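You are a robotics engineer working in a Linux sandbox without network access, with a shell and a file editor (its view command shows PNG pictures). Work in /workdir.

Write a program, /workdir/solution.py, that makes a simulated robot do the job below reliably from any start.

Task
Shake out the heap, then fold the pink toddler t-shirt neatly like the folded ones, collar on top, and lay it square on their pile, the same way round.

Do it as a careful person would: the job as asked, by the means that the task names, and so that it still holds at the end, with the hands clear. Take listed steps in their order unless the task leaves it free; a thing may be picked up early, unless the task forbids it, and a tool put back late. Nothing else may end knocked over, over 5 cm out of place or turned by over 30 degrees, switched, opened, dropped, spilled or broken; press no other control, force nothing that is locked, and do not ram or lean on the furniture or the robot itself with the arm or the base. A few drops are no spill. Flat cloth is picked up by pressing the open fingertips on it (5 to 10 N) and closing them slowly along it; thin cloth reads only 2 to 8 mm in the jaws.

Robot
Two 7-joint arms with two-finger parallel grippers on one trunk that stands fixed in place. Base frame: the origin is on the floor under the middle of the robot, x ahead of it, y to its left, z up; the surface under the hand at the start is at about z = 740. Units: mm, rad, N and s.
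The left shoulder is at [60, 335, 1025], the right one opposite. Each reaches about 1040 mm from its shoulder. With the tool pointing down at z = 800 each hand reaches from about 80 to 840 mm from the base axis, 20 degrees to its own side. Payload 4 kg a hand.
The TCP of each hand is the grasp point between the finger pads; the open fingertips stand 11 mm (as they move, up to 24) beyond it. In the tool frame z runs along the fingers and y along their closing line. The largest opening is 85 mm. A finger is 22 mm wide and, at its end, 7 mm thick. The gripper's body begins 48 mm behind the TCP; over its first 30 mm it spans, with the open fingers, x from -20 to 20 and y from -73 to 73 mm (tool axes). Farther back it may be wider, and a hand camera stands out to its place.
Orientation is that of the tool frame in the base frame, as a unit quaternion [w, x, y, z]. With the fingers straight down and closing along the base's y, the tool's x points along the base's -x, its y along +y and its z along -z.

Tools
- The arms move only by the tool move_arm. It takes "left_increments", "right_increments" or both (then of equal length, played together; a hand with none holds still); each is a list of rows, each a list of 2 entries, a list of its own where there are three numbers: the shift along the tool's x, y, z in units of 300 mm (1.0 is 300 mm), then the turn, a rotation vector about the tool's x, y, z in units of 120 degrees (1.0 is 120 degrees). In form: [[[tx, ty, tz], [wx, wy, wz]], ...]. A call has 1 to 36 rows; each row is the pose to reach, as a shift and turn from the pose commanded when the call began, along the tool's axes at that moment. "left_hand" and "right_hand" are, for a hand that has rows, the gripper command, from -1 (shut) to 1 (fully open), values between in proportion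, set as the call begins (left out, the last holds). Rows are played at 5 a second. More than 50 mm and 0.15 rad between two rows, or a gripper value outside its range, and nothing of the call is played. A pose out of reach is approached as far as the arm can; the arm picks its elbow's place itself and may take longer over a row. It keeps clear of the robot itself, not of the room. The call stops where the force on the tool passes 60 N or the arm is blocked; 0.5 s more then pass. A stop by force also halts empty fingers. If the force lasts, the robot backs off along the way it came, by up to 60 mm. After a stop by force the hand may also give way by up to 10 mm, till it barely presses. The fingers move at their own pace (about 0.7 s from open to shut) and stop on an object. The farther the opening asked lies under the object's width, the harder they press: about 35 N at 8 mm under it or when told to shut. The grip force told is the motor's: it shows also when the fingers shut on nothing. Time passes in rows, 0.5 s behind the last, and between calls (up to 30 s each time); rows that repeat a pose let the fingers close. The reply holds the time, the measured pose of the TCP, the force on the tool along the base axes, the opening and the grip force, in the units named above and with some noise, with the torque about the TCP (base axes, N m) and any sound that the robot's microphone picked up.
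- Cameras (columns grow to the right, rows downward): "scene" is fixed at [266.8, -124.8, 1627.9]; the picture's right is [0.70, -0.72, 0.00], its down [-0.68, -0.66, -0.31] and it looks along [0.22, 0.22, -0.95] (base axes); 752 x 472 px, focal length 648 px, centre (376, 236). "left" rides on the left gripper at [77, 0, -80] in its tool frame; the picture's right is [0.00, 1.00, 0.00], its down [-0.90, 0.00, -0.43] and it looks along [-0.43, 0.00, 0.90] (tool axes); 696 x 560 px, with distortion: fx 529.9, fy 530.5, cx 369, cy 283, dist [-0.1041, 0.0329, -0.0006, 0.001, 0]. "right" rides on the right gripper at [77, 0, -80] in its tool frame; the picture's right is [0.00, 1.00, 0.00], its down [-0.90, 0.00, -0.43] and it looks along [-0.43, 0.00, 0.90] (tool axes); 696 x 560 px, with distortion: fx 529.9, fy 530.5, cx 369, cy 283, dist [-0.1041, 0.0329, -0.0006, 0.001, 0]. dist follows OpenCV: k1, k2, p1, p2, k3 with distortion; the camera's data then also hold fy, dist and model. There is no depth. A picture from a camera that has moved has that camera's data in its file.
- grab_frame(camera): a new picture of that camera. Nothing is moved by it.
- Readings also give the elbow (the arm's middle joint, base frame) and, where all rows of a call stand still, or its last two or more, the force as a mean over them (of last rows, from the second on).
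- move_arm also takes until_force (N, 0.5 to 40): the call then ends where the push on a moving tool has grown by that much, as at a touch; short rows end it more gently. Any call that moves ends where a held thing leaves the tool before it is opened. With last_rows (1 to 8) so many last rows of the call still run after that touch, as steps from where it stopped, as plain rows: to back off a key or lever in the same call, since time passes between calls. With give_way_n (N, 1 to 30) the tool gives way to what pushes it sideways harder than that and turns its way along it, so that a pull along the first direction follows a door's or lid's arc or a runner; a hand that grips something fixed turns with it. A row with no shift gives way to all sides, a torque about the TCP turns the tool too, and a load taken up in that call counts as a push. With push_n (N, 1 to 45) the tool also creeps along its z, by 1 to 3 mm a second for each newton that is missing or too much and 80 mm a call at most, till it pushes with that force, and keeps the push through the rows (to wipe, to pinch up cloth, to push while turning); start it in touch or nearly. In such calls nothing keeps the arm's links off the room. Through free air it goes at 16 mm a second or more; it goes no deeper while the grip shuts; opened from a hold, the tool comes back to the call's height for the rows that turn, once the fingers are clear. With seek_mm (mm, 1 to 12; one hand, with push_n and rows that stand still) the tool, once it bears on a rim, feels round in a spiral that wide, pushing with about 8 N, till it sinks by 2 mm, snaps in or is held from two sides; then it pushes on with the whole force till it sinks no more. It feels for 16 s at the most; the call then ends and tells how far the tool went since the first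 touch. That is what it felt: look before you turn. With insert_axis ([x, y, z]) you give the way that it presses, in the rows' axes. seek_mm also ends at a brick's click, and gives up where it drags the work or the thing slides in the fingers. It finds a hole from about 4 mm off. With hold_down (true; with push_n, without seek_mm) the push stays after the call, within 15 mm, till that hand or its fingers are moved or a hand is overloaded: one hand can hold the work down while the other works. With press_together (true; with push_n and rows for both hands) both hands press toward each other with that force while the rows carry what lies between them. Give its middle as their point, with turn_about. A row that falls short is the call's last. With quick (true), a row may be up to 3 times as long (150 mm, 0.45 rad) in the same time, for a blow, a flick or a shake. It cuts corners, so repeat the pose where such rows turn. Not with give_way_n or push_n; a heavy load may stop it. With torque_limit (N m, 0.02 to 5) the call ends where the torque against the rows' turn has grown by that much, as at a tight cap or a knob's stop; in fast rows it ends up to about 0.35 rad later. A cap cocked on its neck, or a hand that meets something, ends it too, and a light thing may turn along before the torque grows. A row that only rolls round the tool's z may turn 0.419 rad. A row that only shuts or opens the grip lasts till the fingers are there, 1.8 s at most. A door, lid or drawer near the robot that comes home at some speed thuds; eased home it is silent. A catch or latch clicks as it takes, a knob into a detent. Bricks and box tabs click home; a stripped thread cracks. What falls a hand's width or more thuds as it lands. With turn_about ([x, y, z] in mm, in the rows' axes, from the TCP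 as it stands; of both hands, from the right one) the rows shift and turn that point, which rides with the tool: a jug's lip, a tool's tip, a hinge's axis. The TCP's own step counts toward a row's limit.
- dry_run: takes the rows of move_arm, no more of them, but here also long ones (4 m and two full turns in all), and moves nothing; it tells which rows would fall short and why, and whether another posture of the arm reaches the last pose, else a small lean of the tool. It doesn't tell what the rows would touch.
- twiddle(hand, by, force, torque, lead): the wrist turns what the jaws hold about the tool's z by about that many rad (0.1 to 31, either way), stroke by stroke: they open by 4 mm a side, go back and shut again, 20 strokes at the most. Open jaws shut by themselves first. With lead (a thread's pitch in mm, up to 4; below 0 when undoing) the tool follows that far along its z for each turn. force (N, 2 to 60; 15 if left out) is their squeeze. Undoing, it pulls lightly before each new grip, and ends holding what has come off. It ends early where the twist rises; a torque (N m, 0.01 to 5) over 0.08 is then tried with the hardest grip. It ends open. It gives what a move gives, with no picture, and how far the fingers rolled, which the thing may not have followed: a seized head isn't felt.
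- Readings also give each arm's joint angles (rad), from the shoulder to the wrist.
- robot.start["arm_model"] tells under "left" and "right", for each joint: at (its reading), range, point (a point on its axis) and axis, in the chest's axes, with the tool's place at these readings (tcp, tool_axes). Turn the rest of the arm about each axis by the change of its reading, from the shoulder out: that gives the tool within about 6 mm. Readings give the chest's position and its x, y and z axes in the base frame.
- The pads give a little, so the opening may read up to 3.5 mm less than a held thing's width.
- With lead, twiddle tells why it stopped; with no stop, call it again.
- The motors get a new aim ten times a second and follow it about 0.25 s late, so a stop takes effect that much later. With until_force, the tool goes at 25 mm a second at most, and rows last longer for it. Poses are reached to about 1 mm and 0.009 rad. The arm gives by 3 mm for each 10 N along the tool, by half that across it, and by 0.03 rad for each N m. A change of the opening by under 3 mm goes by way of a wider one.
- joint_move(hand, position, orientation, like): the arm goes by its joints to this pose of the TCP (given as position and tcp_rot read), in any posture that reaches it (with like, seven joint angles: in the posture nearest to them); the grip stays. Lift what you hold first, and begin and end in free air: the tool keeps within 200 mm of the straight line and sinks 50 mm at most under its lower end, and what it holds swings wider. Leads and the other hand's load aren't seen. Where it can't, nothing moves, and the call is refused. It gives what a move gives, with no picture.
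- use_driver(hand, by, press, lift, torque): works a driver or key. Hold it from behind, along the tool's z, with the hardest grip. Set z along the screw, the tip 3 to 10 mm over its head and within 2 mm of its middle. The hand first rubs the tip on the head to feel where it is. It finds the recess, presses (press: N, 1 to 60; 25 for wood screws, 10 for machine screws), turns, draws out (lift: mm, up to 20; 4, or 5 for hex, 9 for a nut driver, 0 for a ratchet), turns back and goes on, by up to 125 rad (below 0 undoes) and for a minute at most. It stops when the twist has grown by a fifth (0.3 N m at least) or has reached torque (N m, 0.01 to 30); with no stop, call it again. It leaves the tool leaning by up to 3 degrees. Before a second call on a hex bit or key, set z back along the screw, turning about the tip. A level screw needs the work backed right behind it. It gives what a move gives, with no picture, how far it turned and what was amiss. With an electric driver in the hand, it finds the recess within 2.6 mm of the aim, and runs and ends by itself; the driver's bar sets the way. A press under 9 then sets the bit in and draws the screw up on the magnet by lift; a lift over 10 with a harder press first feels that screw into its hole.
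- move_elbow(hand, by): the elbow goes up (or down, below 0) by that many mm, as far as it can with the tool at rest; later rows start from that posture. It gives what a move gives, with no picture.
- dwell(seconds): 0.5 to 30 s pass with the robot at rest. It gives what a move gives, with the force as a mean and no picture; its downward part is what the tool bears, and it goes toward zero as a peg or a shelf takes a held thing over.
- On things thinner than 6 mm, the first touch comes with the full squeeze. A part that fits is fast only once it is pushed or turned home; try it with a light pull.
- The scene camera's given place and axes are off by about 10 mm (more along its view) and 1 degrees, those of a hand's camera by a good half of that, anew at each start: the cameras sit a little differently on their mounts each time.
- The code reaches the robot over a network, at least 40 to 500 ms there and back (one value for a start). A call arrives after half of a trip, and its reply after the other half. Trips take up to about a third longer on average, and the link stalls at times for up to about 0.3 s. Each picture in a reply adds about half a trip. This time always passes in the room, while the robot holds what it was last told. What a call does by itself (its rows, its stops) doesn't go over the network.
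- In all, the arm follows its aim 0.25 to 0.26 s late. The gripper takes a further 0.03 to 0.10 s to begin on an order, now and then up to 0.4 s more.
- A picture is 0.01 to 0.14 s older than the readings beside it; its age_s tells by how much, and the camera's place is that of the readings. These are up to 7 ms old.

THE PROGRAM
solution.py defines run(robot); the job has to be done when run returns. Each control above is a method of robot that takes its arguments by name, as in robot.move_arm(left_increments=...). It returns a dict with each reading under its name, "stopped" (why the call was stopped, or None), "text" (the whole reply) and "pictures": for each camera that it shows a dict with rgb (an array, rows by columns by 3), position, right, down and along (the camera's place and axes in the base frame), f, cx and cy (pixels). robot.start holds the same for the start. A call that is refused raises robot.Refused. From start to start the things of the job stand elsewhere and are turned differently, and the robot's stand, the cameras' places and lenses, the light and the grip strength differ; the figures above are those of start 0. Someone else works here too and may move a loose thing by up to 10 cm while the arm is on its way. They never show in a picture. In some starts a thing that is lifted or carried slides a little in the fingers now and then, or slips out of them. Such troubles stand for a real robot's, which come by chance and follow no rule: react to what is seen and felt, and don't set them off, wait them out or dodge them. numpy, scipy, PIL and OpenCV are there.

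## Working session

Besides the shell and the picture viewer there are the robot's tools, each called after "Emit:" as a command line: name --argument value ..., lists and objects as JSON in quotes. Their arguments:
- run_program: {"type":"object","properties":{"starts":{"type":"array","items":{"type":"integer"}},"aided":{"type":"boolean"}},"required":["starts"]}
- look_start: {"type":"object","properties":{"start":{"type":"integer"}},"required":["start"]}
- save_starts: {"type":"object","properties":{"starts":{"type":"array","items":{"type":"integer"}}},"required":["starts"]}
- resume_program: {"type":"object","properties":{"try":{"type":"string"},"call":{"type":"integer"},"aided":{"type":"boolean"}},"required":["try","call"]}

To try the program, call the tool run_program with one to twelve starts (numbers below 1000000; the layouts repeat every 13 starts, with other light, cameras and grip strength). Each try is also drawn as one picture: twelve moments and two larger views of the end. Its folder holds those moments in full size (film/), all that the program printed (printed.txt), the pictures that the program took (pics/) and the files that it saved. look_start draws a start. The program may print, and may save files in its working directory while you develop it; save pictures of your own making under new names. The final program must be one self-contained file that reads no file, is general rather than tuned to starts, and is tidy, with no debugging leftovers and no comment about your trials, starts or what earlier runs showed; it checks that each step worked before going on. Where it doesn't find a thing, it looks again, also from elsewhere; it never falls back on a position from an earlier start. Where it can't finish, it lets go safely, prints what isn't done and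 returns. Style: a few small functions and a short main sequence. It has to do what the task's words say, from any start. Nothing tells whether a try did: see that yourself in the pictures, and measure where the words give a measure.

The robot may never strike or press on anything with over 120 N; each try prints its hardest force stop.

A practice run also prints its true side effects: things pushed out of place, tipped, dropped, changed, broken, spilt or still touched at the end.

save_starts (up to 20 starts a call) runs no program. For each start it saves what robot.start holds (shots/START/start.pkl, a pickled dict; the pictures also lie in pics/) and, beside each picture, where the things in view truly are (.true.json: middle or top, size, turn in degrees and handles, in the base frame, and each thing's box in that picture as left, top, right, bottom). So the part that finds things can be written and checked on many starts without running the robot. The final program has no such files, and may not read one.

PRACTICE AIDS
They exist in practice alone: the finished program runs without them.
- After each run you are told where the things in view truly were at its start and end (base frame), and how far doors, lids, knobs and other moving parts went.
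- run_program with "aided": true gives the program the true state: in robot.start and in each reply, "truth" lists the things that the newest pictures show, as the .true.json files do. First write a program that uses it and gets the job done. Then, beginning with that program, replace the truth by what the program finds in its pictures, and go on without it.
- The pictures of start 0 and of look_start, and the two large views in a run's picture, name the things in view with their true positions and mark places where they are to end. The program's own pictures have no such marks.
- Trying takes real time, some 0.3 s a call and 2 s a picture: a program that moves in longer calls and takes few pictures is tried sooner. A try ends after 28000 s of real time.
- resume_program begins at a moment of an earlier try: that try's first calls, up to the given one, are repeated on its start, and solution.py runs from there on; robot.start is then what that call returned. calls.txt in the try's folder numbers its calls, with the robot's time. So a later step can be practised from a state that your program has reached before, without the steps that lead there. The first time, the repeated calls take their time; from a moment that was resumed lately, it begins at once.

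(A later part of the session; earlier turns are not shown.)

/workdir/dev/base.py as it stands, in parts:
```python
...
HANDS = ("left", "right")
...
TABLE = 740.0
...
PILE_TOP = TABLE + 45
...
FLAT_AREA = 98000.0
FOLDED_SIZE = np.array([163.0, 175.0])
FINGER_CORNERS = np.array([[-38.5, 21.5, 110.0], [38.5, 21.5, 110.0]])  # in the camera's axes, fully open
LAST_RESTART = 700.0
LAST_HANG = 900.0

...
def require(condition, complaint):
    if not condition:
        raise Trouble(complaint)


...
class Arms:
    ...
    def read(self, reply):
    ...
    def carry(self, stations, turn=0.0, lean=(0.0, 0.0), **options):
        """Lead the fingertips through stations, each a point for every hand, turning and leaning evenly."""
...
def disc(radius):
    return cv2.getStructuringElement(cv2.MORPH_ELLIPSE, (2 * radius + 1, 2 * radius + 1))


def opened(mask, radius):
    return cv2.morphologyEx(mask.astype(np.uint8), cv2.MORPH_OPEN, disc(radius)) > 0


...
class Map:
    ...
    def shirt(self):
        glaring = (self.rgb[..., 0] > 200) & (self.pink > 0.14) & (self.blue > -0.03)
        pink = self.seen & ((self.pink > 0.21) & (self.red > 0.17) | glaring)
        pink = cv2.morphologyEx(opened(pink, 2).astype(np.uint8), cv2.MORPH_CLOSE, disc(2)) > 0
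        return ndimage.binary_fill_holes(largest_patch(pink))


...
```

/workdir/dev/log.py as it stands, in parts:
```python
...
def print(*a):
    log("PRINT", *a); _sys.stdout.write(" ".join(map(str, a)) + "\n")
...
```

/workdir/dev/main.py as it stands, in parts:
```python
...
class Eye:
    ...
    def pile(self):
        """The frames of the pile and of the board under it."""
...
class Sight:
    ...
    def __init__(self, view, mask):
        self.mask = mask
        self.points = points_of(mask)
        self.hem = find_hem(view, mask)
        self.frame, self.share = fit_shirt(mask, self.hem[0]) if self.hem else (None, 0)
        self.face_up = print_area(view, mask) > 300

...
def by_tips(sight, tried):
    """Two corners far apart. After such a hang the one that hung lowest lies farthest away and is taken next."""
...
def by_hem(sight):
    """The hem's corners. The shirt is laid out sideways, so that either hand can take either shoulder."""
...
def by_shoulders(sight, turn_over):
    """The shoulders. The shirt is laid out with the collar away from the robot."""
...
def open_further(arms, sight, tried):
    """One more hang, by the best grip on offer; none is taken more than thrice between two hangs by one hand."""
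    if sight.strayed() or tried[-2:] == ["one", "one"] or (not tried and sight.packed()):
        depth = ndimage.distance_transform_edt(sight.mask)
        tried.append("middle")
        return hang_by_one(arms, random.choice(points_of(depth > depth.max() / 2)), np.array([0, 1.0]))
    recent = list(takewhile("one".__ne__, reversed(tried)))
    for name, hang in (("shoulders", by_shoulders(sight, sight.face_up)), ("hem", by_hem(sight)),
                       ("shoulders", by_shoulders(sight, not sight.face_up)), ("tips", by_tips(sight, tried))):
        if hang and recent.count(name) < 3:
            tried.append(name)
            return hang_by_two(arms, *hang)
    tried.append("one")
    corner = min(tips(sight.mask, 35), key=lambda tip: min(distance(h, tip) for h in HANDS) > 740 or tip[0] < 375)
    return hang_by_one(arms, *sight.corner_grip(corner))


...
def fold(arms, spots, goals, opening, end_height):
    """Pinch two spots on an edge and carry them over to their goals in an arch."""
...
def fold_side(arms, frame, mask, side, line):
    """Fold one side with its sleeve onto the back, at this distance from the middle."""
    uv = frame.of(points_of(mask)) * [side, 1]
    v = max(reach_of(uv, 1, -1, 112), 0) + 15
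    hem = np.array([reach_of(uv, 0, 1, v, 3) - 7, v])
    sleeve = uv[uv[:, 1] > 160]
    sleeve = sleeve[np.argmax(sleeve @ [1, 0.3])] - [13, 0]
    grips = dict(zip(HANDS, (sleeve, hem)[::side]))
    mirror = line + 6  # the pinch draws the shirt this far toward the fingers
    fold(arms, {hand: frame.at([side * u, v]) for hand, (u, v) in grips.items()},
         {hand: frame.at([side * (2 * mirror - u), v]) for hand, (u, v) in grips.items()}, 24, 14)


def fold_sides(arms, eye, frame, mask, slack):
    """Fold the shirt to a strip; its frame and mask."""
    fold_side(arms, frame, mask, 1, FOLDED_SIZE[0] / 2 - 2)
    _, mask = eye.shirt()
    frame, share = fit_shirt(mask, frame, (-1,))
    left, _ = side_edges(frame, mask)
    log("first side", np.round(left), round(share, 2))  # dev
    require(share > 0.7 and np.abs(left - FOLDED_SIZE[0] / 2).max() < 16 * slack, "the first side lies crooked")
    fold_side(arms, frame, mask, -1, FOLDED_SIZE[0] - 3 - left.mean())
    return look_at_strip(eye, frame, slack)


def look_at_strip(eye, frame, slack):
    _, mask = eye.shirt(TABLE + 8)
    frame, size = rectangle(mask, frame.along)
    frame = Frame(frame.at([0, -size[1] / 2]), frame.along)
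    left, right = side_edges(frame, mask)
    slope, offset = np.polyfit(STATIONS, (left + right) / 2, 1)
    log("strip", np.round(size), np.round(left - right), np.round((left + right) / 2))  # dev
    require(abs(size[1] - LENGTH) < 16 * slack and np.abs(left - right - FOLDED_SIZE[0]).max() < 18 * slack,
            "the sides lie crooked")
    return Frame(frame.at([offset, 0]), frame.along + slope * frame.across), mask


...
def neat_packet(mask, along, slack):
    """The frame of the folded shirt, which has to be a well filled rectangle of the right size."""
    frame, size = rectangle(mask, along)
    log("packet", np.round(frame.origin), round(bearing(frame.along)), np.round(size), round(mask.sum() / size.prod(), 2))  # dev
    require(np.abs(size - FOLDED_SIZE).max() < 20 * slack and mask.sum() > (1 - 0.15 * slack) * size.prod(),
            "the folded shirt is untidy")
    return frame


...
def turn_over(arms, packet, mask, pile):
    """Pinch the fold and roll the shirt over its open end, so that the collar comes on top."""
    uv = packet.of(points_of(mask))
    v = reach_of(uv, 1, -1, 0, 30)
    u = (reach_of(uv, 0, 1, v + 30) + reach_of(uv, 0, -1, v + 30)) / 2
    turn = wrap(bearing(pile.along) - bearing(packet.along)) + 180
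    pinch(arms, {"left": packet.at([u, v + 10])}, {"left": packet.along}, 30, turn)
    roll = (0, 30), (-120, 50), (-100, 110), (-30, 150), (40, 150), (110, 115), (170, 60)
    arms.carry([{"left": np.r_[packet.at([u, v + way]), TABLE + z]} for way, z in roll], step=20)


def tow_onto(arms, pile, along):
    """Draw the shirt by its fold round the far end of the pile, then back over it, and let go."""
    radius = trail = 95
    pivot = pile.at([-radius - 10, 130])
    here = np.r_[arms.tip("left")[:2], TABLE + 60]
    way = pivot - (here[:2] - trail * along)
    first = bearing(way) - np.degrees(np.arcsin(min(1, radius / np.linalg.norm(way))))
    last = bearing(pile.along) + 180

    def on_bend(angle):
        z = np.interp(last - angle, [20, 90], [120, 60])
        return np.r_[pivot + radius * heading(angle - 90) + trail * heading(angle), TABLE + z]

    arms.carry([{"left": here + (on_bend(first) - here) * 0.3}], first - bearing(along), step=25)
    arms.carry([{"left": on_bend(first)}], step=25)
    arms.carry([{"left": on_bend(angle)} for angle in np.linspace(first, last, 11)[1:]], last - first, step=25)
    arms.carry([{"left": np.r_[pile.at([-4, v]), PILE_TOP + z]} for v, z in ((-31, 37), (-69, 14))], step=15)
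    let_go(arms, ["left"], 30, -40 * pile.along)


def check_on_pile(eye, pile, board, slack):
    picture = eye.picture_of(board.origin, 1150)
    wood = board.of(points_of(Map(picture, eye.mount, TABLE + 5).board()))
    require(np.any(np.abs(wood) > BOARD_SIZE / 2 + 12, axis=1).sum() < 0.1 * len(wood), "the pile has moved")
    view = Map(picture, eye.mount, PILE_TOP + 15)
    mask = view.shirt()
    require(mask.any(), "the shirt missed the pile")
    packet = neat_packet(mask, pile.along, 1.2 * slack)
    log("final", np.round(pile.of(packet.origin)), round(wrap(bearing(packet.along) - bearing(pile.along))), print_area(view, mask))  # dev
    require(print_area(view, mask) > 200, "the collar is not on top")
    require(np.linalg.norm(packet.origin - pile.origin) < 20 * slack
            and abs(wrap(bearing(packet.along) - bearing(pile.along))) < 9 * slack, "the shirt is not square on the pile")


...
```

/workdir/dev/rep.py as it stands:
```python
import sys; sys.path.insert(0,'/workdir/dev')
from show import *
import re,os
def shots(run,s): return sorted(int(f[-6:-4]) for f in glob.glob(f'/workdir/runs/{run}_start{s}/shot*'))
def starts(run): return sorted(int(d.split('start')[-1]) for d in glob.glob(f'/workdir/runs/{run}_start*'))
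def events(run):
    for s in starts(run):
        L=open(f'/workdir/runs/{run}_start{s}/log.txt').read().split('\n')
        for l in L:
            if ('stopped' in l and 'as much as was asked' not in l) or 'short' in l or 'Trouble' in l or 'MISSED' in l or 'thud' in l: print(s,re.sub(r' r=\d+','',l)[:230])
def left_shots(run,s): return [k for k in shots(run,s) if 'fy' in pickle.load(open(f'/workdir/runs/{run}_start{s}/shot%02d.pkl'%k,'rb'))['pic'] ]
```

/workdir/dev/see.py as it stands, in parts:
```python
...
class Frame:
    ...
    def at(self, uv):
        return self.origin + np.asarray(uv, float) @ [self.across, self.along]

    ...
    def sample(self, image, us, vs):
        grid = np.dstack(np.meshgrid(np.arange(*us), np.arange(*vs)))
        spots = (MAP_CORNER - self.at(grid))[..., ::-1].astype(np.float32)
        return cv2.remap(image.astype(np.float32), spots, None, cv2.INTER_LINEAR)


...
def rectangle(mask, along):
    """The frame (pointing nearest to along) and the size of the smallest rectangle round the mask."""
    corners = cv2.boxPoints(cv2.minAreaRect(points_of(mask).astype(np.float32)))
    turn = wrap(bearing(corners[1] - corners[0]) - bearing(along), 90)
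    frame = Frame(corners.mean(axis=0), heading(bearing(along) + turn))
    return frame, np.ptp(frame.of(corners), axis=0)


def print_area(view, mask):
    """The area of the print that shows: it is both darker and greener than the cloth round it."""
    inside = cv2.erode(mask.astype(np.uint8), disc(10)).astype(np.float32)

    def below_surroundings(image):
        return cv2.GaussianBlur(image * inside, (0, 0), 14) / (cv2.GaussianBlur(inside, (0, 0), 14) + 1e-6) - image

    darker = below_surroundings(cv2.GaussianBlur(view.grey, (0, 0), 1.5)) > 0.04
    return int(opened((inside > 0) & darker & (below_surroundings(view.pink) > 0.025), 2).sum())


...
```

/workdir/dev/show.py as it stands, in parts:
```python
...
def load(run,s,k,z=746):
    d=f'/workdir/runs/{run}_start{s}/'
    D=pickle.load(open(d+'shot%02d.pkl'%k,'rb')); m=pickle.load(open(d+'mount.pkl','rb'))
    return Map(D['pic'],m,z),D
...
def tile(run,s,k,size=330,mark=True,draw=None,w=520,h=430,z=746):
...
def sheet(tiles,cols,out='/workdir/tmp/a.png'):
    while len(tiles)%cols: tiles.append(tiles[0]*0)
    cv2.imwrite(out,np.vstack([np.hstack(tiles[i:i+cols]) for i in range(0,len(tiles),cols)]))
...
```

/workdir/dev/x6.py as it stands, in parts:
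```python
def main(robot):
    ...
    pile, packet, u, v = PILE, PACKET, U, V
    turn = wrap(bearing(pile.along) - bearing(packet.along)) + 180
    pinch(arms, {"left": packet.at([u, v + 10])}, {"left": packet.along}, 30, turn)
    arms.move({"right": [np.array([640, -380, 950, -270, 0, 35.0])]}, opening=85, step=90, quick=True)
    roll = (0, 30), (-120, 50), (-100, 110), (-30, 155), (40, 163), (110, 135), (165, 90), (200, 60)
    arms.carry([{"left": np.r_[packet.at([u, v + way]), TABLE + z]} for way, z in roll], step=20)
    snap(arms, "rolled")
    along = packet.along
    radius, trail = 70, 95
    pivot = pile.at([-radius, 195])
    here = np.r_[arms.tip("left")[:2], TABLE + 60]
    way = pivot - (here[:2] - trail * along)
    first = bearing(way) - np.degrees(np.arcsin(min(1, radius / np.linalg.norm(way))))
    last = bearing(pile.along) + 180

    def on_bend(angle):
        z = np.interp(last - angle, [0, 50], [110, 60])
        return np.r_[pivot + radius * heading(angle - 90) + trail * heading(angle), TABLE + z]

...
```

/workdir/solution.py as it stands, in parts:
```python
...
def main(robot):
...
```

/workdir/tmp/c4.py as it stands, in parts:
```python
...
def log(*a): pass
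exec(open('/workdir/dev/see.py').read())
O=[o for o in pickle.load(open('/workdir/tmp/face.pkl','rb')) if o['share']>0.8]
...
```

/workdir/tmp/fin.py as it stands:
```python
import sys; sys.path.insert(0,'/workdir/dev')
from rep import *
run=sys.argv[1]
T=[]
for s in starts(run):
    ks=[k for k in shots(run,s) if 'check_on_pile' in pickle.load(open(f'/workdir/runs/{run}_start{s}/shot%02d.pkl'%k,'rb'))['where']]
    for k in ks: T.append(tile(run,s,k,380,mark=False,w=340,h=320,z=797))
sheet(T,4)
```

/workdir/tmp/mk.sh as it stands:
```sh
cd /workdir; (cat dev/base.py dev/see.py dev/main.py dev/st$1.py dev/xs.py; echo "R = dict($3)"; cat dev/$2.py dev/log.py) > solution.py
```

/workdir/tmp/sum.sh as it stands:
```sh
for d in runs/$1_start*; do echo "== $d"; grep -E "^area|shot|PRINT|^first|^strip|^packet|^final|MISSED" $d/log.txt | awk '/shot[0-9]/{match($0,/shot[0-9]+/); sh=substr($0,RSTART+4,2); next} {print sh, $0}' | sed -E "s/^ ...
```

```bash
cd /workdir && mkdir -p old/013 && cp dev/{base,see,main}.py old/013/ && python3 - <<'E'
import re
def sub(path, old, new):
    s=open(path).read(); assert s.count(old)==1,(path,old,s.count(old)); open(path,'w').write(s.replace(old,new))
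sub('dev/see.py','''def print_area(view, mask):
    """The area of the print that shows: it is both darker and greener than the cloth round it."""''','''def print_shows(view, mask, frame, v):
    """Whether the chest print shows round this place on the middle line: it is darker and less blue than the cloth."""''')
sub('dev/see.py','''    return int(opened((inside > 0) & darker & (below_surroundings(view.pink) > 0.025), 2).sum())''','''    marks = opened((inside > 0) & darker & (below_surroundings(view.blue) > 0.014), 2)
    log("print", frame.sample(marks, (-50, 50), (v - 50, v + 50)).sum())  # dev
    return frame.sample(marks, (-50, 50), (v - 50, v + 50)).sum() > 300''')
m='dev/main.py'
sub(m,"self.face_up = print_area(view, mask) > 300","self.face_up = self.share > 0.8 and print_shows(view, mask, self.frame, 222)")
sub(m,''', print_area(view, mask))  # dev
    require(print_area(view, mask) > 200, "the collar is not on top")''',''')  # dev
    require(print_shows(view, mask, packet, -30), "the collar is not on top")''')
sub(m,'''    for name, hang in (("shoulders", by_shoulders(sight, sight.face_up)), ("hem", by_hem(sight)),
                       ("shoulders", by_shoulders(sight, not sight.face_up)), ("tips", by_tips(sight, tried))):
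        if hang and recent.count(name) < 3:''','''    offers = [("shoulders", by_shoulders(sight, sight.face_up)), ("hem", by_hem(sight)),
              ("shoulders", by_shoulders(sight, not sight.face_up))]
    offers.sort(key=lambda offer: [offer[0]] == tried[-1:])
    for name, hang in offers + [("tips", by_tips(sight, tried))]:
        if hang and recent.count(name) < 3:''')
sub(m,'''    grips = dict(zip(HANDS, (sleeve, hem)[::side]))
    mirror = line + 6  # the pinch draws the shirt this far toward the fingers
    fold(arms, {hand: frame.at([side * u, v]) for hand, (u, v) in grips.items()},
         {hand: frame.at([side * (2 * mirror - u), v]) for hand, (u, v) in grips.items()}, 24, 14)''','''    # The hem end is made the narrower one, so that it stays hidden under the collar end.
    grips = dict(zip(HANDS, ((*sleeve, line + 12), (*hem, line - 1))[::side]))
    fold(arms, {hand: frame.at([side * u, v]) for hand, (u, v, _) in grips.items()},
         {hand: frame.at([side * (2 * mirror - u), v]) for hand, (u, v, mirror) in grips.items()}, 24, 14)''')
sub(m,"fold_side(arms, frame, mask, 1, FOLDED_SIZE[0] / 2 - 2)","fold_side(arms, frame, mask, 1, FOLDED_SIZE[0] / 2)")
sub(m,"fold_side(arms, frame, mask, -1, FOLDED_SIZE[0] - 3 - left.mean())","fold_side(arms, frame, mask, -1, FOLDED_SIZE[0] - 1 - left.mean())")
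sub('dev/base.py',"FOLDED_SIZE = np.array([163.0, 175.0])","FOLDED_SIZE = np.array([160.0, 175.0])")
sub(m,"np.abs(left - right - FOLDED_SIZE[0]).max() < 18 * slack","np.abs(left - right - FOLDED_SIZE[0]).max() < 20 * slack")
sub(m,'''packet.at([u, v + 10])}''','''packet.at([u, v + 11])}''')
sub(m,'''(0, 30), (-120, 50), (-100, 110), (-30, 150), (40, 150), (110, 115), (170, 60)
    arms.carry([{"left": np.r_[packet.at([u, v + way]), TABLE + z]} for way, z in roll], step=20)''','''(0, 30), (-120, 50), (-110, 120), (-60, 182), (0, 185), (60, 155), (130, 105), (185, 60)
    arms.carry([{"left": np.r_[packet.at([u, v + way]), TABLE + z]} for way, z in roll], step=25)''')
sub(m,'''    radius = trail = 95
    pivot = pile.at([-radius - 10, 130])''','''    radius, trail = 70, 95
    pivot = pile.at([-radius, 195])''')
sub(m,"np.interp(last - angle, [20, 90], [120, 60])","np.interp(last - angle, [0, 50], [110, 60])")
sub(m,'''    arms.carry([{"left": np.r_[pile.at([-4, v]), PILE_TOP + z]} for v, z in ((-31, 37), (-69, 14))], step=15)''','''    climb = (70, 112), (30, 115), (-15, 88), (-52, 52), (-80, 26), (-74, 14)
    arms.carry([{"left": np.r_[pile.at([0, v]), PILE_TOP + z]} for v, z in climb], step=15)''')
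sub(m,'require(np.abs(size - FOLDED_SIZE).max() < 20 * slack and','require(np.abs(size - FOLDED_SIZE - [3, 2]).max() < 20 * slack and')
E
cat > tmp/c5.py <<'E'
import sys; sys.path.insert(0,'/workdir/dev')
from rep import *
V=[]
def log(*a): V.append(int(a[1]))
exec(open('/workdir/dev/see.py').read())
for tag in ('check_on_pile','fold_and_stack'):
  V.clear()
  for run in ('010','013'):
    for s in starts(run):
      for k in shots(run,s):
        w=pickle.load(open(f'/workdir/runs/{run}_start{s}/shot%02d.pkl'%k,'rb'))['where']
        if w[0]==tag or (run=='013' and w[:2]==['shirt',tag]):
            M,D=load(run,s,k,800 if tag[0]=='c' else 752); mask=M.shirt(); print_shows(M,mask,rectangle(mask,(1,0))[0],-30)
  print(tag,sorted(V))
E
python3 tmp/c5.py; sed -i 's/^LAST_HANG = 900.0/LAST_HANG = 950.0/; s/^LAST_RESTART = 700.0/LAST_RESTART = 500.0/' dev/base.py; cat dev/base.py dev/see.py dev/main.py dev/log.py > solution.py; sed -n 1,60p tmp/k2.py
```

```text
check_on_pile [373, 473, 477, 573, 619, 636, 660, 665, 689, 709, 752, 753, 766, 803, 809, 868, 928, 930, 976, 1008]
fold_and_stack [0, 0, 0, 0, 0, 0, 0, 0, 0, 16, 524, 525]
import sys,os; sys.path.insert(0,'/workdir/dev')
from fake import *
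import pickle as _pickle
exec(open('/workdir/solution.py').read().split('# ---- development')[0]); log=lambda *a:print('.',*a) if a[0] not in('pinch','span') else None
os.chdir('/workdir/tmp')
P=lambda s,k:pickle.load(open(f'/workdir/runs/010_start{s}/shot%02d.pkl'%k,'rb'))['pic']
mv=Fake.move_arm
def move_arm(s,**k):
    if k.get('until_force')==15: k.pop('until_force')
    return mv(s,**k)
Fake.move_arm=move_arm
class Seq:
    def __init__(s,pics): s.pics=pics
for s,ks in ((20,(1,2,3,4,5,6,8,11,12,13,14,15,16,17,18,19)),(23,(1,2,3,4,5,6,9,12,13,14,15,16,17,18,19,20))):
    r=Fake(s%13,[P(s,k) for k in ks]); r.start['pictures']['left']=P(s,17)
    def shirt(self,z=TABLE+5):
        v=Map(self.picture_of(SEARCH[0]),self.mount,z); return v,v.shirt()
    Eye.shirt=shirt
    run(r); print(r.t)
```

```bash
cd /workdir && cat > tmp/c6.py <<'E'
import sys; sys.path.insert(0,'/workdir/dev')
from rep import *
V=[]
def log(*a): V.append(int(a[1]))
exec(open('/workdir/dev/see.py').read())
T=[]
for s in starts('013'):
      for k in shots('013',s):
        w=pickle.load(open(f'/workdir/runs/013_start{s}/shot%02d.pkl'%k,'rb'))['where']
        if w[:2]==['shirt','fold_and_stack']:
            M,D=load('013',s,k,752); mask=M.shirt(); print_shows(M,mask,rectangle(mask,(1,0))[0],-30)
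            if V[-1]>100:
                def draw(im,M,D):
                    inside = cv2.erode(mask.astype(np.uint8), disc(10)).astype(np.float32)
                    def bs(image): return cv2.GaussianBlur(image * inside, (0, 0), 14) / (cv2.GaussianBlur(inside, (0, 0), 14) + 1e-6) - image
                    a=opened((inside>0)&(bs(cv2.GaussianBlur(M.grey,(0,0),1.5))>.04)&(bs(M.blue)>.014),2)
                    im[a&~(cv2.erode(a.astype('u1'),disc(1))>0)]=(255,0,0)
                T.append(tile('013',s,k,400,mark=False,draw=draw,w=260,h=240,z=752))
sheet(T,2)
E
python3 tmp/c6.py; sed -i 's/(v - 50, v + 50)).sum() > 300/(v - 50, v + 50)).sum() > 270/' dev/see.py; cat dev/base.py dev/see.py dev/main.py dev/log.py > solution.py; python3 tmp/k2.py | tail -30
```

```text
   ['move_arm', 'picture_from', 'picture_of'] gap 573 err 0 q7 2.2 ey 545 {'left': [562.0, 420.0, 1150.0], 'right': [500.0, -480.0, 1000.0]}
. packet [595. 461.] 29 [180. 177.] 0.88
. final [9. 6.] 0
. print 1020.8955
The shirt lies folded on the pile.
248.60000000000014
. area 307.02 hem None share 0 front False []
. area 439.34 hem None share 0 front False ['one']
. area 692.24 hem None share 0 front False ['one', 'tips']
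. area 654.43 hem [663.0, -55.0] share 0.66 front False ['one', 'tips', 'tips']
. print 1113.7871
. area 894.01 hem [568.0, -310.0] share 1.0 front True ['one', 'tips', 'tips', 'hem']
. print 0.0
. area 927.5 hem [435.0, -70.0] share 1.0 front False ['one', 'tips', 'tips', 'hem', 'shoulders']
. first side [83. 84. 82. 80. 78.] 1.0
. strip [160. 349.] [158. 159. 158. 153. 147.] [-1.  0. -1. -2. -3.]
   ['move_arm', 'pinch', 'fold'] gap 48 err 1 q7 2.6 ey 335 {'left': [429.0, -2.0, 846.0], 'right': [440.0, -127.0, 844.0]}
   ['move_arm', 'pinch', 'fold'] gap 48 err 0 q7 2.6 ey 335 {'left': [429.0, -2.0, 831.0], 'right': [440.0, -127.0, 829.0]}
   ['move_arm', 'stay', 'press_and_close'] gap 48 err 0 q7 2.6 ey 335 {'left': [429.0, -2.0, 831.0], 'right': [440.0, -127.0, 829.0]}
   ['move_arm', 'stay', 'press_and_close'] gap 48 err 0 q7 2.6 ey 335 {'left': [429.0, -2.0, 831.0], 'right': [440.0, -127.0, 829.0]}
   ['move_arm', 'carry', 'fold'] gap 46 err 0 q7 2.6 ey 335 {'left': [734.0, 12.0, 788.0], 'right': [733.0, -114.0, 788.0]}
   ['move_arm', 'let_go', 'fold'] gap 45 err 0 q7 2.1 ey 335 {'left': [733.0, 67.0, 944.0], 'right': [732.0, -168.0, 944.0]}
. pile [154. 164.] 16
. packet [676. -65.] -4 [162. 177.] 0.9
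   ['move_arm', 'carry', 'tow_onto'] gap 575 err 1 q7 1.8 ey 525 {'left': [644.0, 463.0, 874.0]}
. packet [553. 463.] 8 [171. 178.] 0.88
. final [ 8. 10.] 3
. print 929.8799
The shirt lies folded on the pile.
246.4000000000001
```

View /workdir/tmp/a.png

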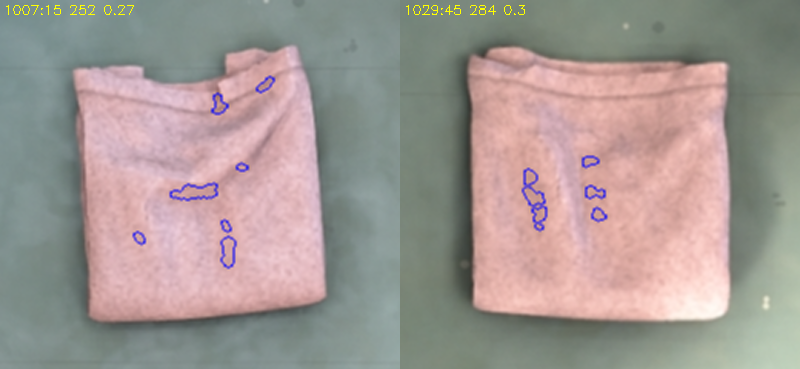

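Emit:
run_program --starts '[1039,100,101,102,104,105,106,107,108,109,110,111]' --aided true

```text
start 1039: the program ran to its end; ended at 786 s after 351 calls; force stops 0; side effects: none; picture: runs/029_start1039/film.png
truly, at the start (base frame, mm): pink toddler t-shirt middle [525.0, -39.0, 759.0], its own corners (two of the hem, then the upper outer ends) [[522.0, -58.0, 741.0], [438.0, 0.0, 749.0], [485.0, -33.0, 750.0], [617.0, -79.0, 741.0]], the middle of its top edge [494.0, 75.0, 742.0], 32% lying open; folded toddler t-shirt middle [531.0, 375.0, 776.0], turned -75.0 degrees; folded toddler t-shirt middle [539.0, 387.0, 756.0], turned -78.0 degrees; shirt board middle [535.0, 382.0, 743.0], turned -76.0 degrees
truly, at the end (base frame, mm): pink toddler t-shirt middle [510.0, 378.0, 800.0], its own corners (two of the hem, then the upper outer ends) [[549.0, 481.0, 778.0], [599.0, 363.0, 795.0], [510.0, 365.0, 795.0], [540.0, 384.0, 801.0]], the middle of its top edge [601.0, 373.0, 788.0], 29% lying open; folded toddler t-shirt middle [532.0, 375.0, 776.0], turned -75.0 degrees; folded toddler t-shirt middle [539.0, 387.0, 756.0], turned -78.0 degrees; shirt board middle [535.0, 382.0, 743.0], turned -76.0 degrees
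Trouble: the folded shirt is untidy
The shirt lies folded on the pile.

start 100: the program ran to its end; ended at 596 s after 264 calls; force stops 0; side effects: none; picture: runs/029_start100/film.png
truly, at the start (base frame, mm): pink toddler t-shirt middle [506.0, -22.0, 761.0], its own corners (two of the hem, then the upper outer ends) [[552.0, 50.0, 743.0], [476.0, 66.0, 743.0], [430.0, 6.0, 741.0], [581.0, -51.0, 741.0]], the middle of its top edge [455.0, -33.0, 741.0], 25% lying open; folded toddler t-shirt middle [524.0, 349.0, 776.0], turned -69.0 degrees; folded toddler t-shirt middle [530.0, 361.0, 756.0], turned -71.0 degrees; shirt board middle [527.0, 356.0, 743.0], turned -70.0 degrees
truly, at the end (base frame, mm): pink toddler t-shirt middle [524.0, 359.0, 800.0], its own corners (two of the hem, then the upper outer ends) [[556.0, 447.0, 776.0], [603.0, 297.0, 790.0], [612.0, 346.0, 794.0], [593.0, 402.0, 787.0]], the middle of its top edge [604.0, 347.0, 795.0], 30% lying open; folded toddler t-shirt middle [524.0, 349.0, 776.0], turned -69.0 degrees; folded toddler t-shirt middle [530.0, 361.0, 756.0], turned -71.0 degrees
Trouble: the first side lies crooked
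Trouble: the shirt is not square on the pile
Not done: the shirt does not lie neatly folded on the pile.

start 101: the program ran to its end; ended at 639 s after 306 calls; force stops 0; side effects: none; picture: runs/029_start101/film.png
truly, at the start (base frame, mm): pink toddler t-shirt middle [500.0, -22.0, 759.0], its own corners (two of the hem, then the upper outer ends) [[483.0, -17.0, 741.0], [552.0, 58.0, 749.0], [512.0, 16.0, 750.0], [447.0, -108.0, 741.0]], the middle of its top edge [618.0, -8.0, 742.0], 32% lying open; folded toddler t-shirt middle [544.0, 453.0, 776.0], turned -84.0 degrees; folded toddler t-shirt middle [554.0, 460.0, 756.0], turned -86.0 degrees; shirt board middle [549.0, 458.0, 743.0], turned -85.0 degrees
truly, at the end (base frame, mm): pink toddler t-shirt middle [539.0, 446.0, 802.0], its own corners (two of the hem, then the upper outer ends) [[623.0, 469.0, 790.0], [618.0, 404.0, 796.0], [539.0, 466.0, 802.0], [624.0, 490.0, 794.0]], the middle of its top edge [602.0, 428.0, 792.0], 27% lying open; folded toddler t-shirt middle [544.0, 453.0, 776.0], turned -84.0 degrees; folded toddler t-shirt middle [554.0, 460.0, 756.0], turned -86.0 degrees
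Trouble: the folded shirt is untidy
Not done: the shirt does not lie neatly folded on the pile.

start 102: the program ran to its end; ended at 652 s after 301 calls; force stops 0; side effects: none; picture: runs/029_start102/film.png
truly, at the start (base frame, mm): pink toddler t-shirt middle [510.0, -29.0, 761.0], its own corners (two of the hem, then the upper outer ends) [[507.0, 56.0, 743.0], [435.0, 25.0, 743.0], [431.0, -50.0, 741.0], [588.0, -10.0, 741.0]], the middle of its top edge [474.0, -67.0, 741.0], 25% lying open; folded toddler t-shirt middle [569.0, 343.0, 776.0], turned -63.0 degrees; folded toddler t-shirt middle [574.0, 354.0, 756.0], turned -66.0 degrees; shirt board middle [572.0, 349.0, 743.0], turned -64.0 degrees
truly, at the end (base frame, mm): pink toddler t-shirt middle [572.0, 352.0, 801.0], its own corners (two of the hem, then the upper outer ends) [[599.0, 455.0, 782.0], [676.0, 326.0, 786.0], [612.0, 370.0, 804.0], [613.0, 384.0, 793.0]], the middle of its top edge [652.0, 345.0, 796.0], 29% lying open; folded toddler t-shirt middle [570.0, 342.0, 776.0], turned -63.0 degrees
Trouble: the shirt is not square on the pile
Trouble: the collar is not on top
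Not done: the shirt does not lie neatly folded on the pile.

start 104: the program ran to its end; ended at 670 s after 324 calls; force stops 0; side effects: none; picture: runs/029_start104/film.png
truly, at the start (base frame, mm): pink toddler t-shirt middle [502.0, -29.0, 759.0], its own corners (two of the hem, then the upper outer ends) [[484.0, -30.0, 741.0], [522.0, 65.0, 749.0], [499.0, 11.0, 750.0], [483.0, -128.0, 741.0]], the middle of its top edge [607.0, 26.0, 742.0], 32% lying open; folded toddler t-shirt middle [628.0, 321.0, 776.0], turned -103.0 degrees; folded toddler t-shirt middle [637.0, 315.0, 756.0], turned -106.0 degrees; shirt board middle [635.0, 325.0, 743.0], turned -104.0 degrees
truly, at the end (base frame, mm): pink toddler t-shirt middle [639.0, 324.0, 802.0], its own corners (two of the hem, then the upper outer ends) [[723.0, 373.0, 781.0], [703.0, 246.0, 785.0], [671.0, 295.0, 800.0], [708.0, 327.0, 788.0]], the middle of its top edge [702.0, 312.0, 790.0], 28% lying open; folded toddler t-shirt middle [628.0, 321.0, 776.0], turned -103.0 degrees; folded toddler t-shirt middle [637.0, 315.0, 756.0], turned -106.0 degrees; shirt board middle [635.0, 325.0, 743.0], turned -104.0 degrees
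The shirt lies folded on the pile.

start 105: the program ran to its end; ended at 964 s after 462 calls; force stops 0; side effects: none; picture: runs/029_start105/film.png
truly, at the start (base frame, mm): pink toddler t-shirt middle [514.0, -7.0, 761.0], its own corners (two of the hem, then the upper outer ends) [[596.0, -28.0, 743.0], [587.0, 50.0, 743.0], [515.0, 74.0, 741.0], [511.0, -87.0, 741.0]], the middle of its top edge [487.0, 37.0, 741.0], 25% lying open; folded toddler t-shirt middle [625.0, 374.0, 776.0], turned -65.0 degrees; folded toddler t-shirt middle [630.0, 387.0, 756.0], turned -68.0 degrees; shirt board middle [627.0, 381.0, 743.0], turned -67.0 degrees
truly, at the end (base frame, mm): pink toddler t-shirt middle [539.0, -129.0, 760.0], its own corners (two of the hem, then the upper outer ends) [[573.0, -305.0, 747.0], [650.0, -82.0, 748.0], [588.0, -76.0, 751.0], [482.0, -84.0, 742.0]], the middle of its top edge [502.0, -114.0, 759.0], 33% lying open; folded toddler t-shirt middle [624.0, 374.0, 776.0], turned -65.0 degrees; folded toddler t-shirt middle [630.0, 387.0, 756.0], turned -68.0 degrees; shirt board middle [627.0, 381.0, 743.0], turned -67.0 degrees
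Trouble: the folded shirt is untidy
While spreading: the cloth slipped out of the fingers
While spreading: stopped in row 8 (left hand): the held thing left the tool; the commanded pose is now the measured one
Trouble: the shirt would not lie flat
Not done: the shirt does not lie neatly folded on the pile.

start 106: the program did not end by itself; ended at 549 s after 257 calls; force stops 0; side effects: the physics blew up; wally+ is still touched; tee is still touched; pressed on wally+ with the arm or base; pressed on task lamp with the arm or base; picture: runs/029_start106/film.png
truly, at the start (base frame, mm): pink toddler t-shirt middle [527.0, -32.0, 761.0], its own corners (two of the hem, then the upper outer ends) [[443.0, -15.0, 743.0], [456.0, -92.0, 743.0], [529.0, -113.0, 741.0], [527.0, 48.0, 741.0]], the middle of its top edge [555.0, -76.0, 741.0], 25% lying open; folded toddler t-shirt middle [627.0, 361.0, 776.0], turned -57.0 degrees; folded toddler t-shirt middle [631.0, 369.0, 756.0], turned -60.0 degrees; shirt board middle [629.0, 368.0, 743.0], turned -59.0 degrees
Trouble: the folded shirt is untidy
While spreading: stopped in row 1: the simulation cannot go on; the commanded pose is now the measured one

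start 107: the program ran to its end; ended at 515 s after 227 calls; force stops 0; side effects: none; picture: runs/029_start107/film.png
truly, at the start (base frame, mm): pink toddler t-shirt middle [500.0, -21.0, 759.0], its own corners (two of the hem, then the upper outer ends) [[483.0, -15.0, 741.0], [554.0, 57.0, 749.0], [513.0, 17.0, 750.0], [445.0, -105.0, 741.0]], the middle of its top edge [618.0, -11.0, 742.0], 32% lying open; folded toddler t-shirt middle [537.0, 327.0, 776.0], turned -62.0 degrees; folded toddler t-shirt middle [541.0, 337.0, 756.0], turned -64.0 degrees; shirt board middle [539.0, 334.0, 743.0], turned -63.0 degrees
truly, at the end (base frame, mm): pink toddler t-shirt middle [542.0, 327.0, 801.0], its own corners (two of the hem, then the upper outer ends) [[587.0, 382.0, 789.0], [638.0, 286.0, 779.0], [607.0, 324.0, 791.0], [587.0, 360.0, 798.0]], the middle of its top edge [612.0, 351.0, 788.0], 31% lying open; folded toddler t-shirt middle [537.0, 327.0, 776.0], turned -62.0 degrees; folded toddler t-shirt middle [541.0, 337.0, 756.0], turned -64.0 degrees
Trouble: the folded shirt is untidy
Not done: the shirt does not lie neatly folded on the pile.

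start 108: the program ran to its end; ended at 382 s after 167 calls; force stops 0; side effects: none; picture: runs/029_start108/film.png
truly, at the start (base frame, mm): pink toddler t-shirt middle [518.0, -34.0, 761.0], its own corners (two of the hem, then the upper outer ends) [[461.0, 29.0, 743.0], [426.0, -41.0, 743.0], [472.0, -101.0, 741.0], [565.0, 31.0, 741.0]], the middle of its top edge [516.0, -86.0, 741.0], 25% lying open; folded toddler t-shirt middle [651.0, 356.0, 776.0], turned -103.0 degrees; folded toddler t-shirt middle [659.0, 350.0, 756.0], turned -105.0 degrees; shirt board middle [657.0, 360.0, 743.0], turned -104.0 degrees
truly, at the end (base frame, mm): pink toddler t-shirt middle [636.0, 362.0, 800.0], its own corners (two of the hem, then the upper outer ends) [[734.0, 413.0, 787.0], [704.0, 310.0, 796.0], [614.0, 367.0, 797.0], [657.0, 361.0, 791.0]], the middle of its top edge [720.0, 326.0, 789.0], 30% lying open; folded toddler t-shirt middle [651.0, 356.0, 776.0], turned -103.0 degrees; folded toddler t-shirt middle [659.0, 350.0, 756.0], turned -105.0 degrees; shirt board middle [657.0, 360.0, 743.0], turned -104.0 degrees
The shirt lies folded on the pile.

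start 109: the program ran to its end; ended at 347 s after 172 calls; force stops 0; side effects: none; picture: runs/029_start109/film.png
truly, at the start (base frame, mm): pink toddler t-shirt middle [530.0, -29.0, 761.0], its own corners (two of the hem, then the upper outer ends) [[445.0, -37.0, 743.0], [479.0, -107.0, 743.0], [555.0, -107.0, 741.0], [507.0, 47.0, 741.0]], the middle of its top edge [570.0, -63.0, 741.0], 24% lying open; folded toddler t-shirt middle [552.0, 305.0, 776.0], turned -70.0 degrees; folded toddler t-shirt middle [559.0, 317.0, 756.0], turned -72.0 degrees; shirt board middle [555.0, 311.0, 743.0], turned -71.0 degrees
truly, at the end (base frame, mm): pink toddler t-shirt middle [547.0, 309.0, 800.0], its own corners (two of the hem, then the upper outer ends) [[587.0, 407.0, 777.0], [624.0, 301.0, 797.0], [574.0, 293.0, 802.0], [568.0, 379.0, 792.0]], the middle of its top edge [637.0, 325.0, 788.0], 30% lying open; folded toddler t-shirt middle [552.0, 305.0, 776.0], turned -70.0 degrees; folded toddler t-shirt middle [559.0, 317.0, 756.0], turned -72.0 degrees; shirt board middle [555.0, 311.0, 743.0], turned -71.0 degrees
Trouble: stopped in row 2 (right hand): the held thing left the tool; the commanded pose is now the measured one
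The shirt lies folded on the pile.

start 110: the program ran to its end; ended at 327 s after 149 calls; force stops 0; side effects: none; picture: runs/029_start110/film.png
truly, at the start (base frame, mm): pink toddler t-shirt middle [528.0, -38.0, 759.0], its own corners (two of the hem, then the upper outer ends) [[528.0, -57.0, 741.0], [436.0, -12.0, 749.0], [488.0, -38.0, 750.0], [625.0, -64.0, 741.0]], the middle of its top edge [480.0, 70.0, 742.0], 32% lying open; folded toddler t-shirt middle [660.0, 306.0, 776.0], turned -70.0 degrees; folded toddler t-shirt middle [666.0, 318.0, 756.0], turned -73.0 degrees; shirt board middle [663.0, 313.0, 743.0], turned -71.0 degrees
truly, at the end (base frame, mm): pink toddler t-shirt middle [639.0, 301.0, 800.0], its own corners (two of the hem, then the upper outer ends) [[679.0, 412.0, 787.0], [738.0, 274.0, 797.0], [620.0, 306.0, 796.0], [658.0, 289.0, 792.0]], the middle of its top edge [723.0, 323.0, 788.0], 29% lying open; folded toddler t-shirt middle [660.0, 306.0, 776.0], turned -70.0 degrees; folded toddler t-shirt middle [666.0, 318.0, 756.0], turned -73.0 degrees; shirt board middle [663.0, 313.0, 743.0], turned -71.0 degrees
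The shirt lies folded on the pile.

start 111: the program ran to its end; ended at 1011 s after 456 calls; force stops 0; side effects: tee is still touched; picture: runs/029_start111/film.png
truly, at the start (base frame, mm): pink toddler t-shirt middle [533.0, -14.0, 761.0], its own corners (two of the hem, then the upper outer ends) [[507.0, -95.0, 743.0], [584.0, -91.0, 743.0], [614.0, -21.0, 741.0], [453.0, -5.0, 741.0]], the middle of its top edge [579.0, 9.0, 741.0], 24% lying open; folded toddler t-shirt middle [598.0, 450.0, 776.0], turned -61.0 degrees; folded toddler t-shirt middle [602.0, 460.0, 756.0], turned -63.0 degrees; shirt board middle [600.0, 457.0, 743.0], turned -62.0 degrees
truly, at the end (base frame, mm): pink toddler t-shirt middle [522.0, 406.0, 942.0], its own corners (two of the hem, then the upper outer ends) [[518.0, 390.0, 828.0], [507.0, 344.0, 814.0], [557.0, 447.0, 906.0], [455.0, 400.0, 944.0]], the middle of its top edge [533.0, 422.0, 1007.0], 13% lying open; folded toddler t-shirt middle [598.0, 450.0, 776.0], turned -61.0 degrees; folded toddler t-shirt middle [602.0, 460.0, 756.0], turned -63.0 degrees; shirt board middle [600.0, 457.0, 743.0], turned -62.0 degrees
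Trouble: the folded shirt is untidy
While spreading: stopped in row 2 (right hand): the held thing left the tool; the commanded pose is now the measured one
While spreading: stopped in row 1 (right hand): the held thing left the tool; the commanded pose is now the measured one
While spreading: the fingers caught no cloth
Trouble: the shirt would not lie flat
Not done: the shirt does not lie neatly folded on the pile.
```

```bash
cd /workdir; bash tmp/sum.sh 029 | sed -E 's/\|[0-9]+ print [.0-9]+//g; s/[0-9]+ (first side|strip) /\1/g; s/PRINT //g; s/\] \[[-0-9. ]+\]\|/]|/g' | cut -c1-1100; python3 tmp/fin.py 029
```

```text
== runs/029_start100
>05:236,0F|one>06:509,0F|tips>07:542,0F|tips>08:671,0.71F|hem>09:901,1.0F|shoulders>10:947,1.0F|first side[81. 86. 89. 92. 96.] 1.0|11 Trouble: the first side lies crooked|>12:771,0F|one>13:506,0F|tips>14:662,0F|tips>15:637,0.72F|hem>16:911,1.0T|shoulders>17:912,0.99F|first side[83. 85. 85. 84. 83.] 1.0|strip[156. 339.] [153. 155. 155. 150. 148.]|22 packet [661. -72.] 2 [159. 168.] 0.89|23 packet [520. 366.] 7 [187. 188.] 0.82|23 final [14.  4.] -13|23 Trouble: the shirt is not square on the pile|23 Not done: the shirt does not lie neatly folded on the pile.|
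== runs/029_start101
>05:303,0F|one>06:451,0F|tips>07:316,0F|tips>08:467,0F|tips>09:391,0F|one>10:386,0F|tips>11:885,0.72F|hem>12:763,0F|tips>13:581,0F|tips>14:575,0F|one>15:464,0F|tips>16:494,0F|tips>17:680,0.54F|hem>18:836,0.92F|shoulders>19:911,1.0F|first side[77. 77. 75. 75. 78.] 1.0|strip[167. 349.] [152. 157. 161. 162. 167.]|24 packet [682. -70.] 1 [168. 169.] 0.94|25 packet [543. 447.] 6 [182. 173.] 0.8|25 Trouble: the folded shirt is untidy|25 Not done: the shirt does not lie neatly folded on the pile.|
== runs/029_start102
>05:235,0F|one>06:439,0F|tips>08:649,0F|tips>09:688,0.65F|hem>10:911,1.0F|shoulders>11:952,1.0F|first side[79. 82. 84. 88. 89.] 1.0|strip[163. 348.] [149. 156. 158. 159. 163.]|16 packet [664. -70.] 0 [163. 173.] 0.93|17 packet [564. 346.] 12 [186. 185.] 0.82|17 final [3. 1.] -14|17 Trouble: the shirt is not square on the pile|>19:342,0F|middle>20:315,0F|one>21:393,0F|tips>22:520,0.43F|hem>23:821,0.7F|hem>24:905,0.99F|shoulders>25:948,1.0F|first side[76. 78. 78. 80. 81.] 0.9|strip[161. 346.] [144. 151. 155. 157. 159.]|30 packet [660. -65.] 5 [163. 170.] 0.91|31 packet [565. 351.] 23 [176. 183.] 0.84|31 final [7. 4.] -3|31 Trouble: the collar is not on top|31 Not done: the shirt does not lie neatly folded on the pile.|
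== runs/029_start1039
>05:301,0F|one>06:404,0F|tips>07:772,0.73F|hem>08:339,0F|tips>09:879,0.79F|hem>10:870,0.87T|shoulders>11:919,0.98F|first side[79. 84. 87. 86. 83.] 1.0|strip[165. 342.] [154. 162. 164. 161. 156.]|16 packet [665. -63.] 4 [168. 171.] 0.92|17 packet [525. 376.] 15 [194. 182.] 0.83|17 Trouble: the folded shirt is untidy|>19:351,0F|middle>20:359,0F|one>21:343,0F|tips>22:561,0.62F|hem>23:903,0.89T|shoulders>24:892,0.81F|hem>25:890,0.99F|shoulders>26:930,0.99F|first side[77. 82. 83. 81. 79.] 1.0|strip[159. 347.] [144. 154. 159. 157. 156.]|31 packet [662. -59.] 3 [159. 168.] 0.92|32 packet [520. 382.] 17 [170. 185.] 0.87|32 final [ 9. -6.] 3|32 The shirt lies folded on the pile.|
== runs/029_start104
>05:305,0F|one>06:450,0F|tips>08:689,0F|tips>11:617,0.66F|hem>12:360,0F|tips>13:641,0F|one>14:456,0F|tips>15:554,0F|tips>16:637,0.65F|hem>17:870,0.96F|shoulders>18:897,0.98F|hem>20:879,0.99F|shoulders>21:916,1.0F|hem>22:892,1.0F|shoulders>23:954,1.0F|first side[79. 81. 83. 84. 84.] 1.0|strip[161. 350.] [144. 152. 156. 158. 160.]|28 packet [658. -77.] -1 [164. 170.] 0.92|29 packet [632. 329.] -15 [165. 188.] 0.84|29 final [8. 6.] 0|29 The shirt lies folded on the pile.|
== runs/029_start105
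>05:235,0F|one>06:431,0F|tips>07:541,0F|tips>08:406,0F|tips>09:625,0F|one>10:345,0F|tips>11:584,0F|tips>12:695,0.73F|hem>13:902,1.0T|shoulders>14:942,1.0F|first side[79. 82. 84. 84. 85.] 0.99|strip[159. 348.] [149. 155. 159. 157. 158.]|19 packet [676. -67.] 5 [161. 178.] 0.9|20 packet [630. 371.] 22 [190. 176.] 0.83|20 Trouble: the folded shirt is untidy|>22:336,0F|middle>23:235,0F|one>24:299,0F|tips>25:532,0F|tips>26:646,0.68F|26 While spreading: the cloth slipped out of the fingers|hem>27:197,0F|27 MISS ['left']|tips>28:375,0F|one>29:409,0F|tips>30:647,0F|tips>31:683,0.63F|hem>32:873,1.0F|32 While spreading: stopped in row 8 (left hand): the held thing left the tool; the commanded |shoulders>33:324,0F|tips>34:362,0F|34 Trouble: the shirt would not lie flat|34 Not done: the shirt does not lie neatly folded on the pile.|
== runs/029_start106
>05:232,0F|one>06:421,0F|tips>07:643,0F|tips>08:670,0.73F|hem>09:904,1.0F|shoulders>10:949,1.0F|first side[74. 79. 83. 87. 88.] 0.99|strip[168. 348.] [145. 153. 159. 163. 168.]|15 packet [673. -61.] 5 [170. 173.] 0.92|16 packet [628. 351.] 37 [195. 178.] 0.81|16 Trouble: the folded shirt is untidy|>18:346,0.44F|middle>19:383,0F|one>20:415,0F|tips>21:417,0F|tips>23:626,0F|tips>24:820,0.63F|24 While spreading: stopped in row 1: the simulation cannot go on; the commanded pose is now t|
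== runs/029_start107
>05:305,0F|one>06:413,0F|tips>08:325,0F|tips>09:537,0.49F|hem>12:112,0F|tips>13:587,0F|one>14:441,0F|tips>15:564,0F|tips>16:692,0.68F|hem>17:859,1.0F|shoulders>18:935,1.0F|first side[77. 78. 80. 81. 83.] 1.0|strip[172. 345.] [157. 165. 169. 168. 172.]|23 packet [662. -61.] 7 [174. 172.] 0.92|24 packet [543. 317.] 38 [188. 189.] 0.81|24 Trouble: the folded shirt is untidy|24 Not done: the shirt does not lie neatly folded on the pile.|
== runs/029_start108
>05:232,0F|one>06:476,0F|tips>09:644,0F|tips>12:682,0.73F|hem>14:886,1.0F|shoulders>15:932,1.0F|first side[77. 80. 83. 84. 85.] 1.0|strip[158. 345.] [148. 155. 158. 156. 158.]|20 packet [659. -56.] 2 [163. 170.] 0.94|21 packet [649. 361.] -12 [169. 187.] 0.88|21 final [ 5. -1.] 2|21 The shirt lies folded on the pile.|
== runs/029_start109
>05:234,0F|one>06:494,0F|tips>07:704,0F|tips>08:664,0.71F|hem>09:894,1.0F|09 MISS ['left']|shoulders>10:925,1.0F|10 MISS ['right']|10 Trouble: stopped in row 2 (right hand): the held thing left the tool; the commanded pose is|>11:929,1.0F|first side[74. 74. 74. 75. 76.] 1.0|strip[150. 346.] [150. 147. 147. 146. 148.]|16 packet [667. -67.] -7 [154. 172.] 0.95|17 packet [551. 319.] 14 [177. 187.] 0.84|17 final [11.  5.] -5|17 The shirt lies folded on the pile.|
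== runs/029_start110
>05:306,0F|one>06:398,0.49F|06 MISS ['right']|hem>08:556,0F|tips>11:660,0.66F|hem>13:902,0.98T|shoulders>14:931,1.0F|first side[76. 81. 83. 84. 83.] 1.0|strip[168. 353.] [154. 161. 167. 168. 167.]|19 packet [672. -78.] -3 [172. 172.] 0.92|20 packet [647. 307.] 20 [179. 178.] 0.88|20 final [ 4. -8.] 1|20 The shirt lies folded on the pile.|
== runs/029_start111
>05:235,0F|one>06:538,0F|tips>07:703,0F|tips>08:658,0.71F|hem>09:915,1.0F|shoulders>10:945,1.0F|first side[78. 81. 83. 84. 87.] 1.0|strip[169. 349.] [151. 160. 165. 164. 168.]|15 packet [680. -62.] -1 [171. 176.] 0.91|16 packet [594. 444.] 28 [196. 174.] 0.85|16 Trouble: the folded shirt is untidy|>18:352,0F|middle>19:293,0F|one>20:366,0F|tips>21:351,0F|tips>22:598,0.44F|22 MISS ['right']|22 While spreading: stopped in row 2 (right hand): the held thing left the tool; the commanded|hem>23:609,0F|tips>24:409,0F|one>25:358,0.41F|hem>26:684,0.67F|tips>28:365,0F|tips>29:297,0F|tips>30:426,0F|one>31:399,0.4F|hem>34:539,0F|34 MISS ['right']|34 MISS ['right']|34 While spreading: stopped in row 1 (right hand): the held thing left the tool; the commanded|middle>37:568,0F|37 MISS ['right']|37 MISS ['right']|37 While spreading: the fingers caught no cloth|37 Trouble: the shirt would not lie flat|37 Not done: the shirt does not lie neatly folded on the pile.|
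```

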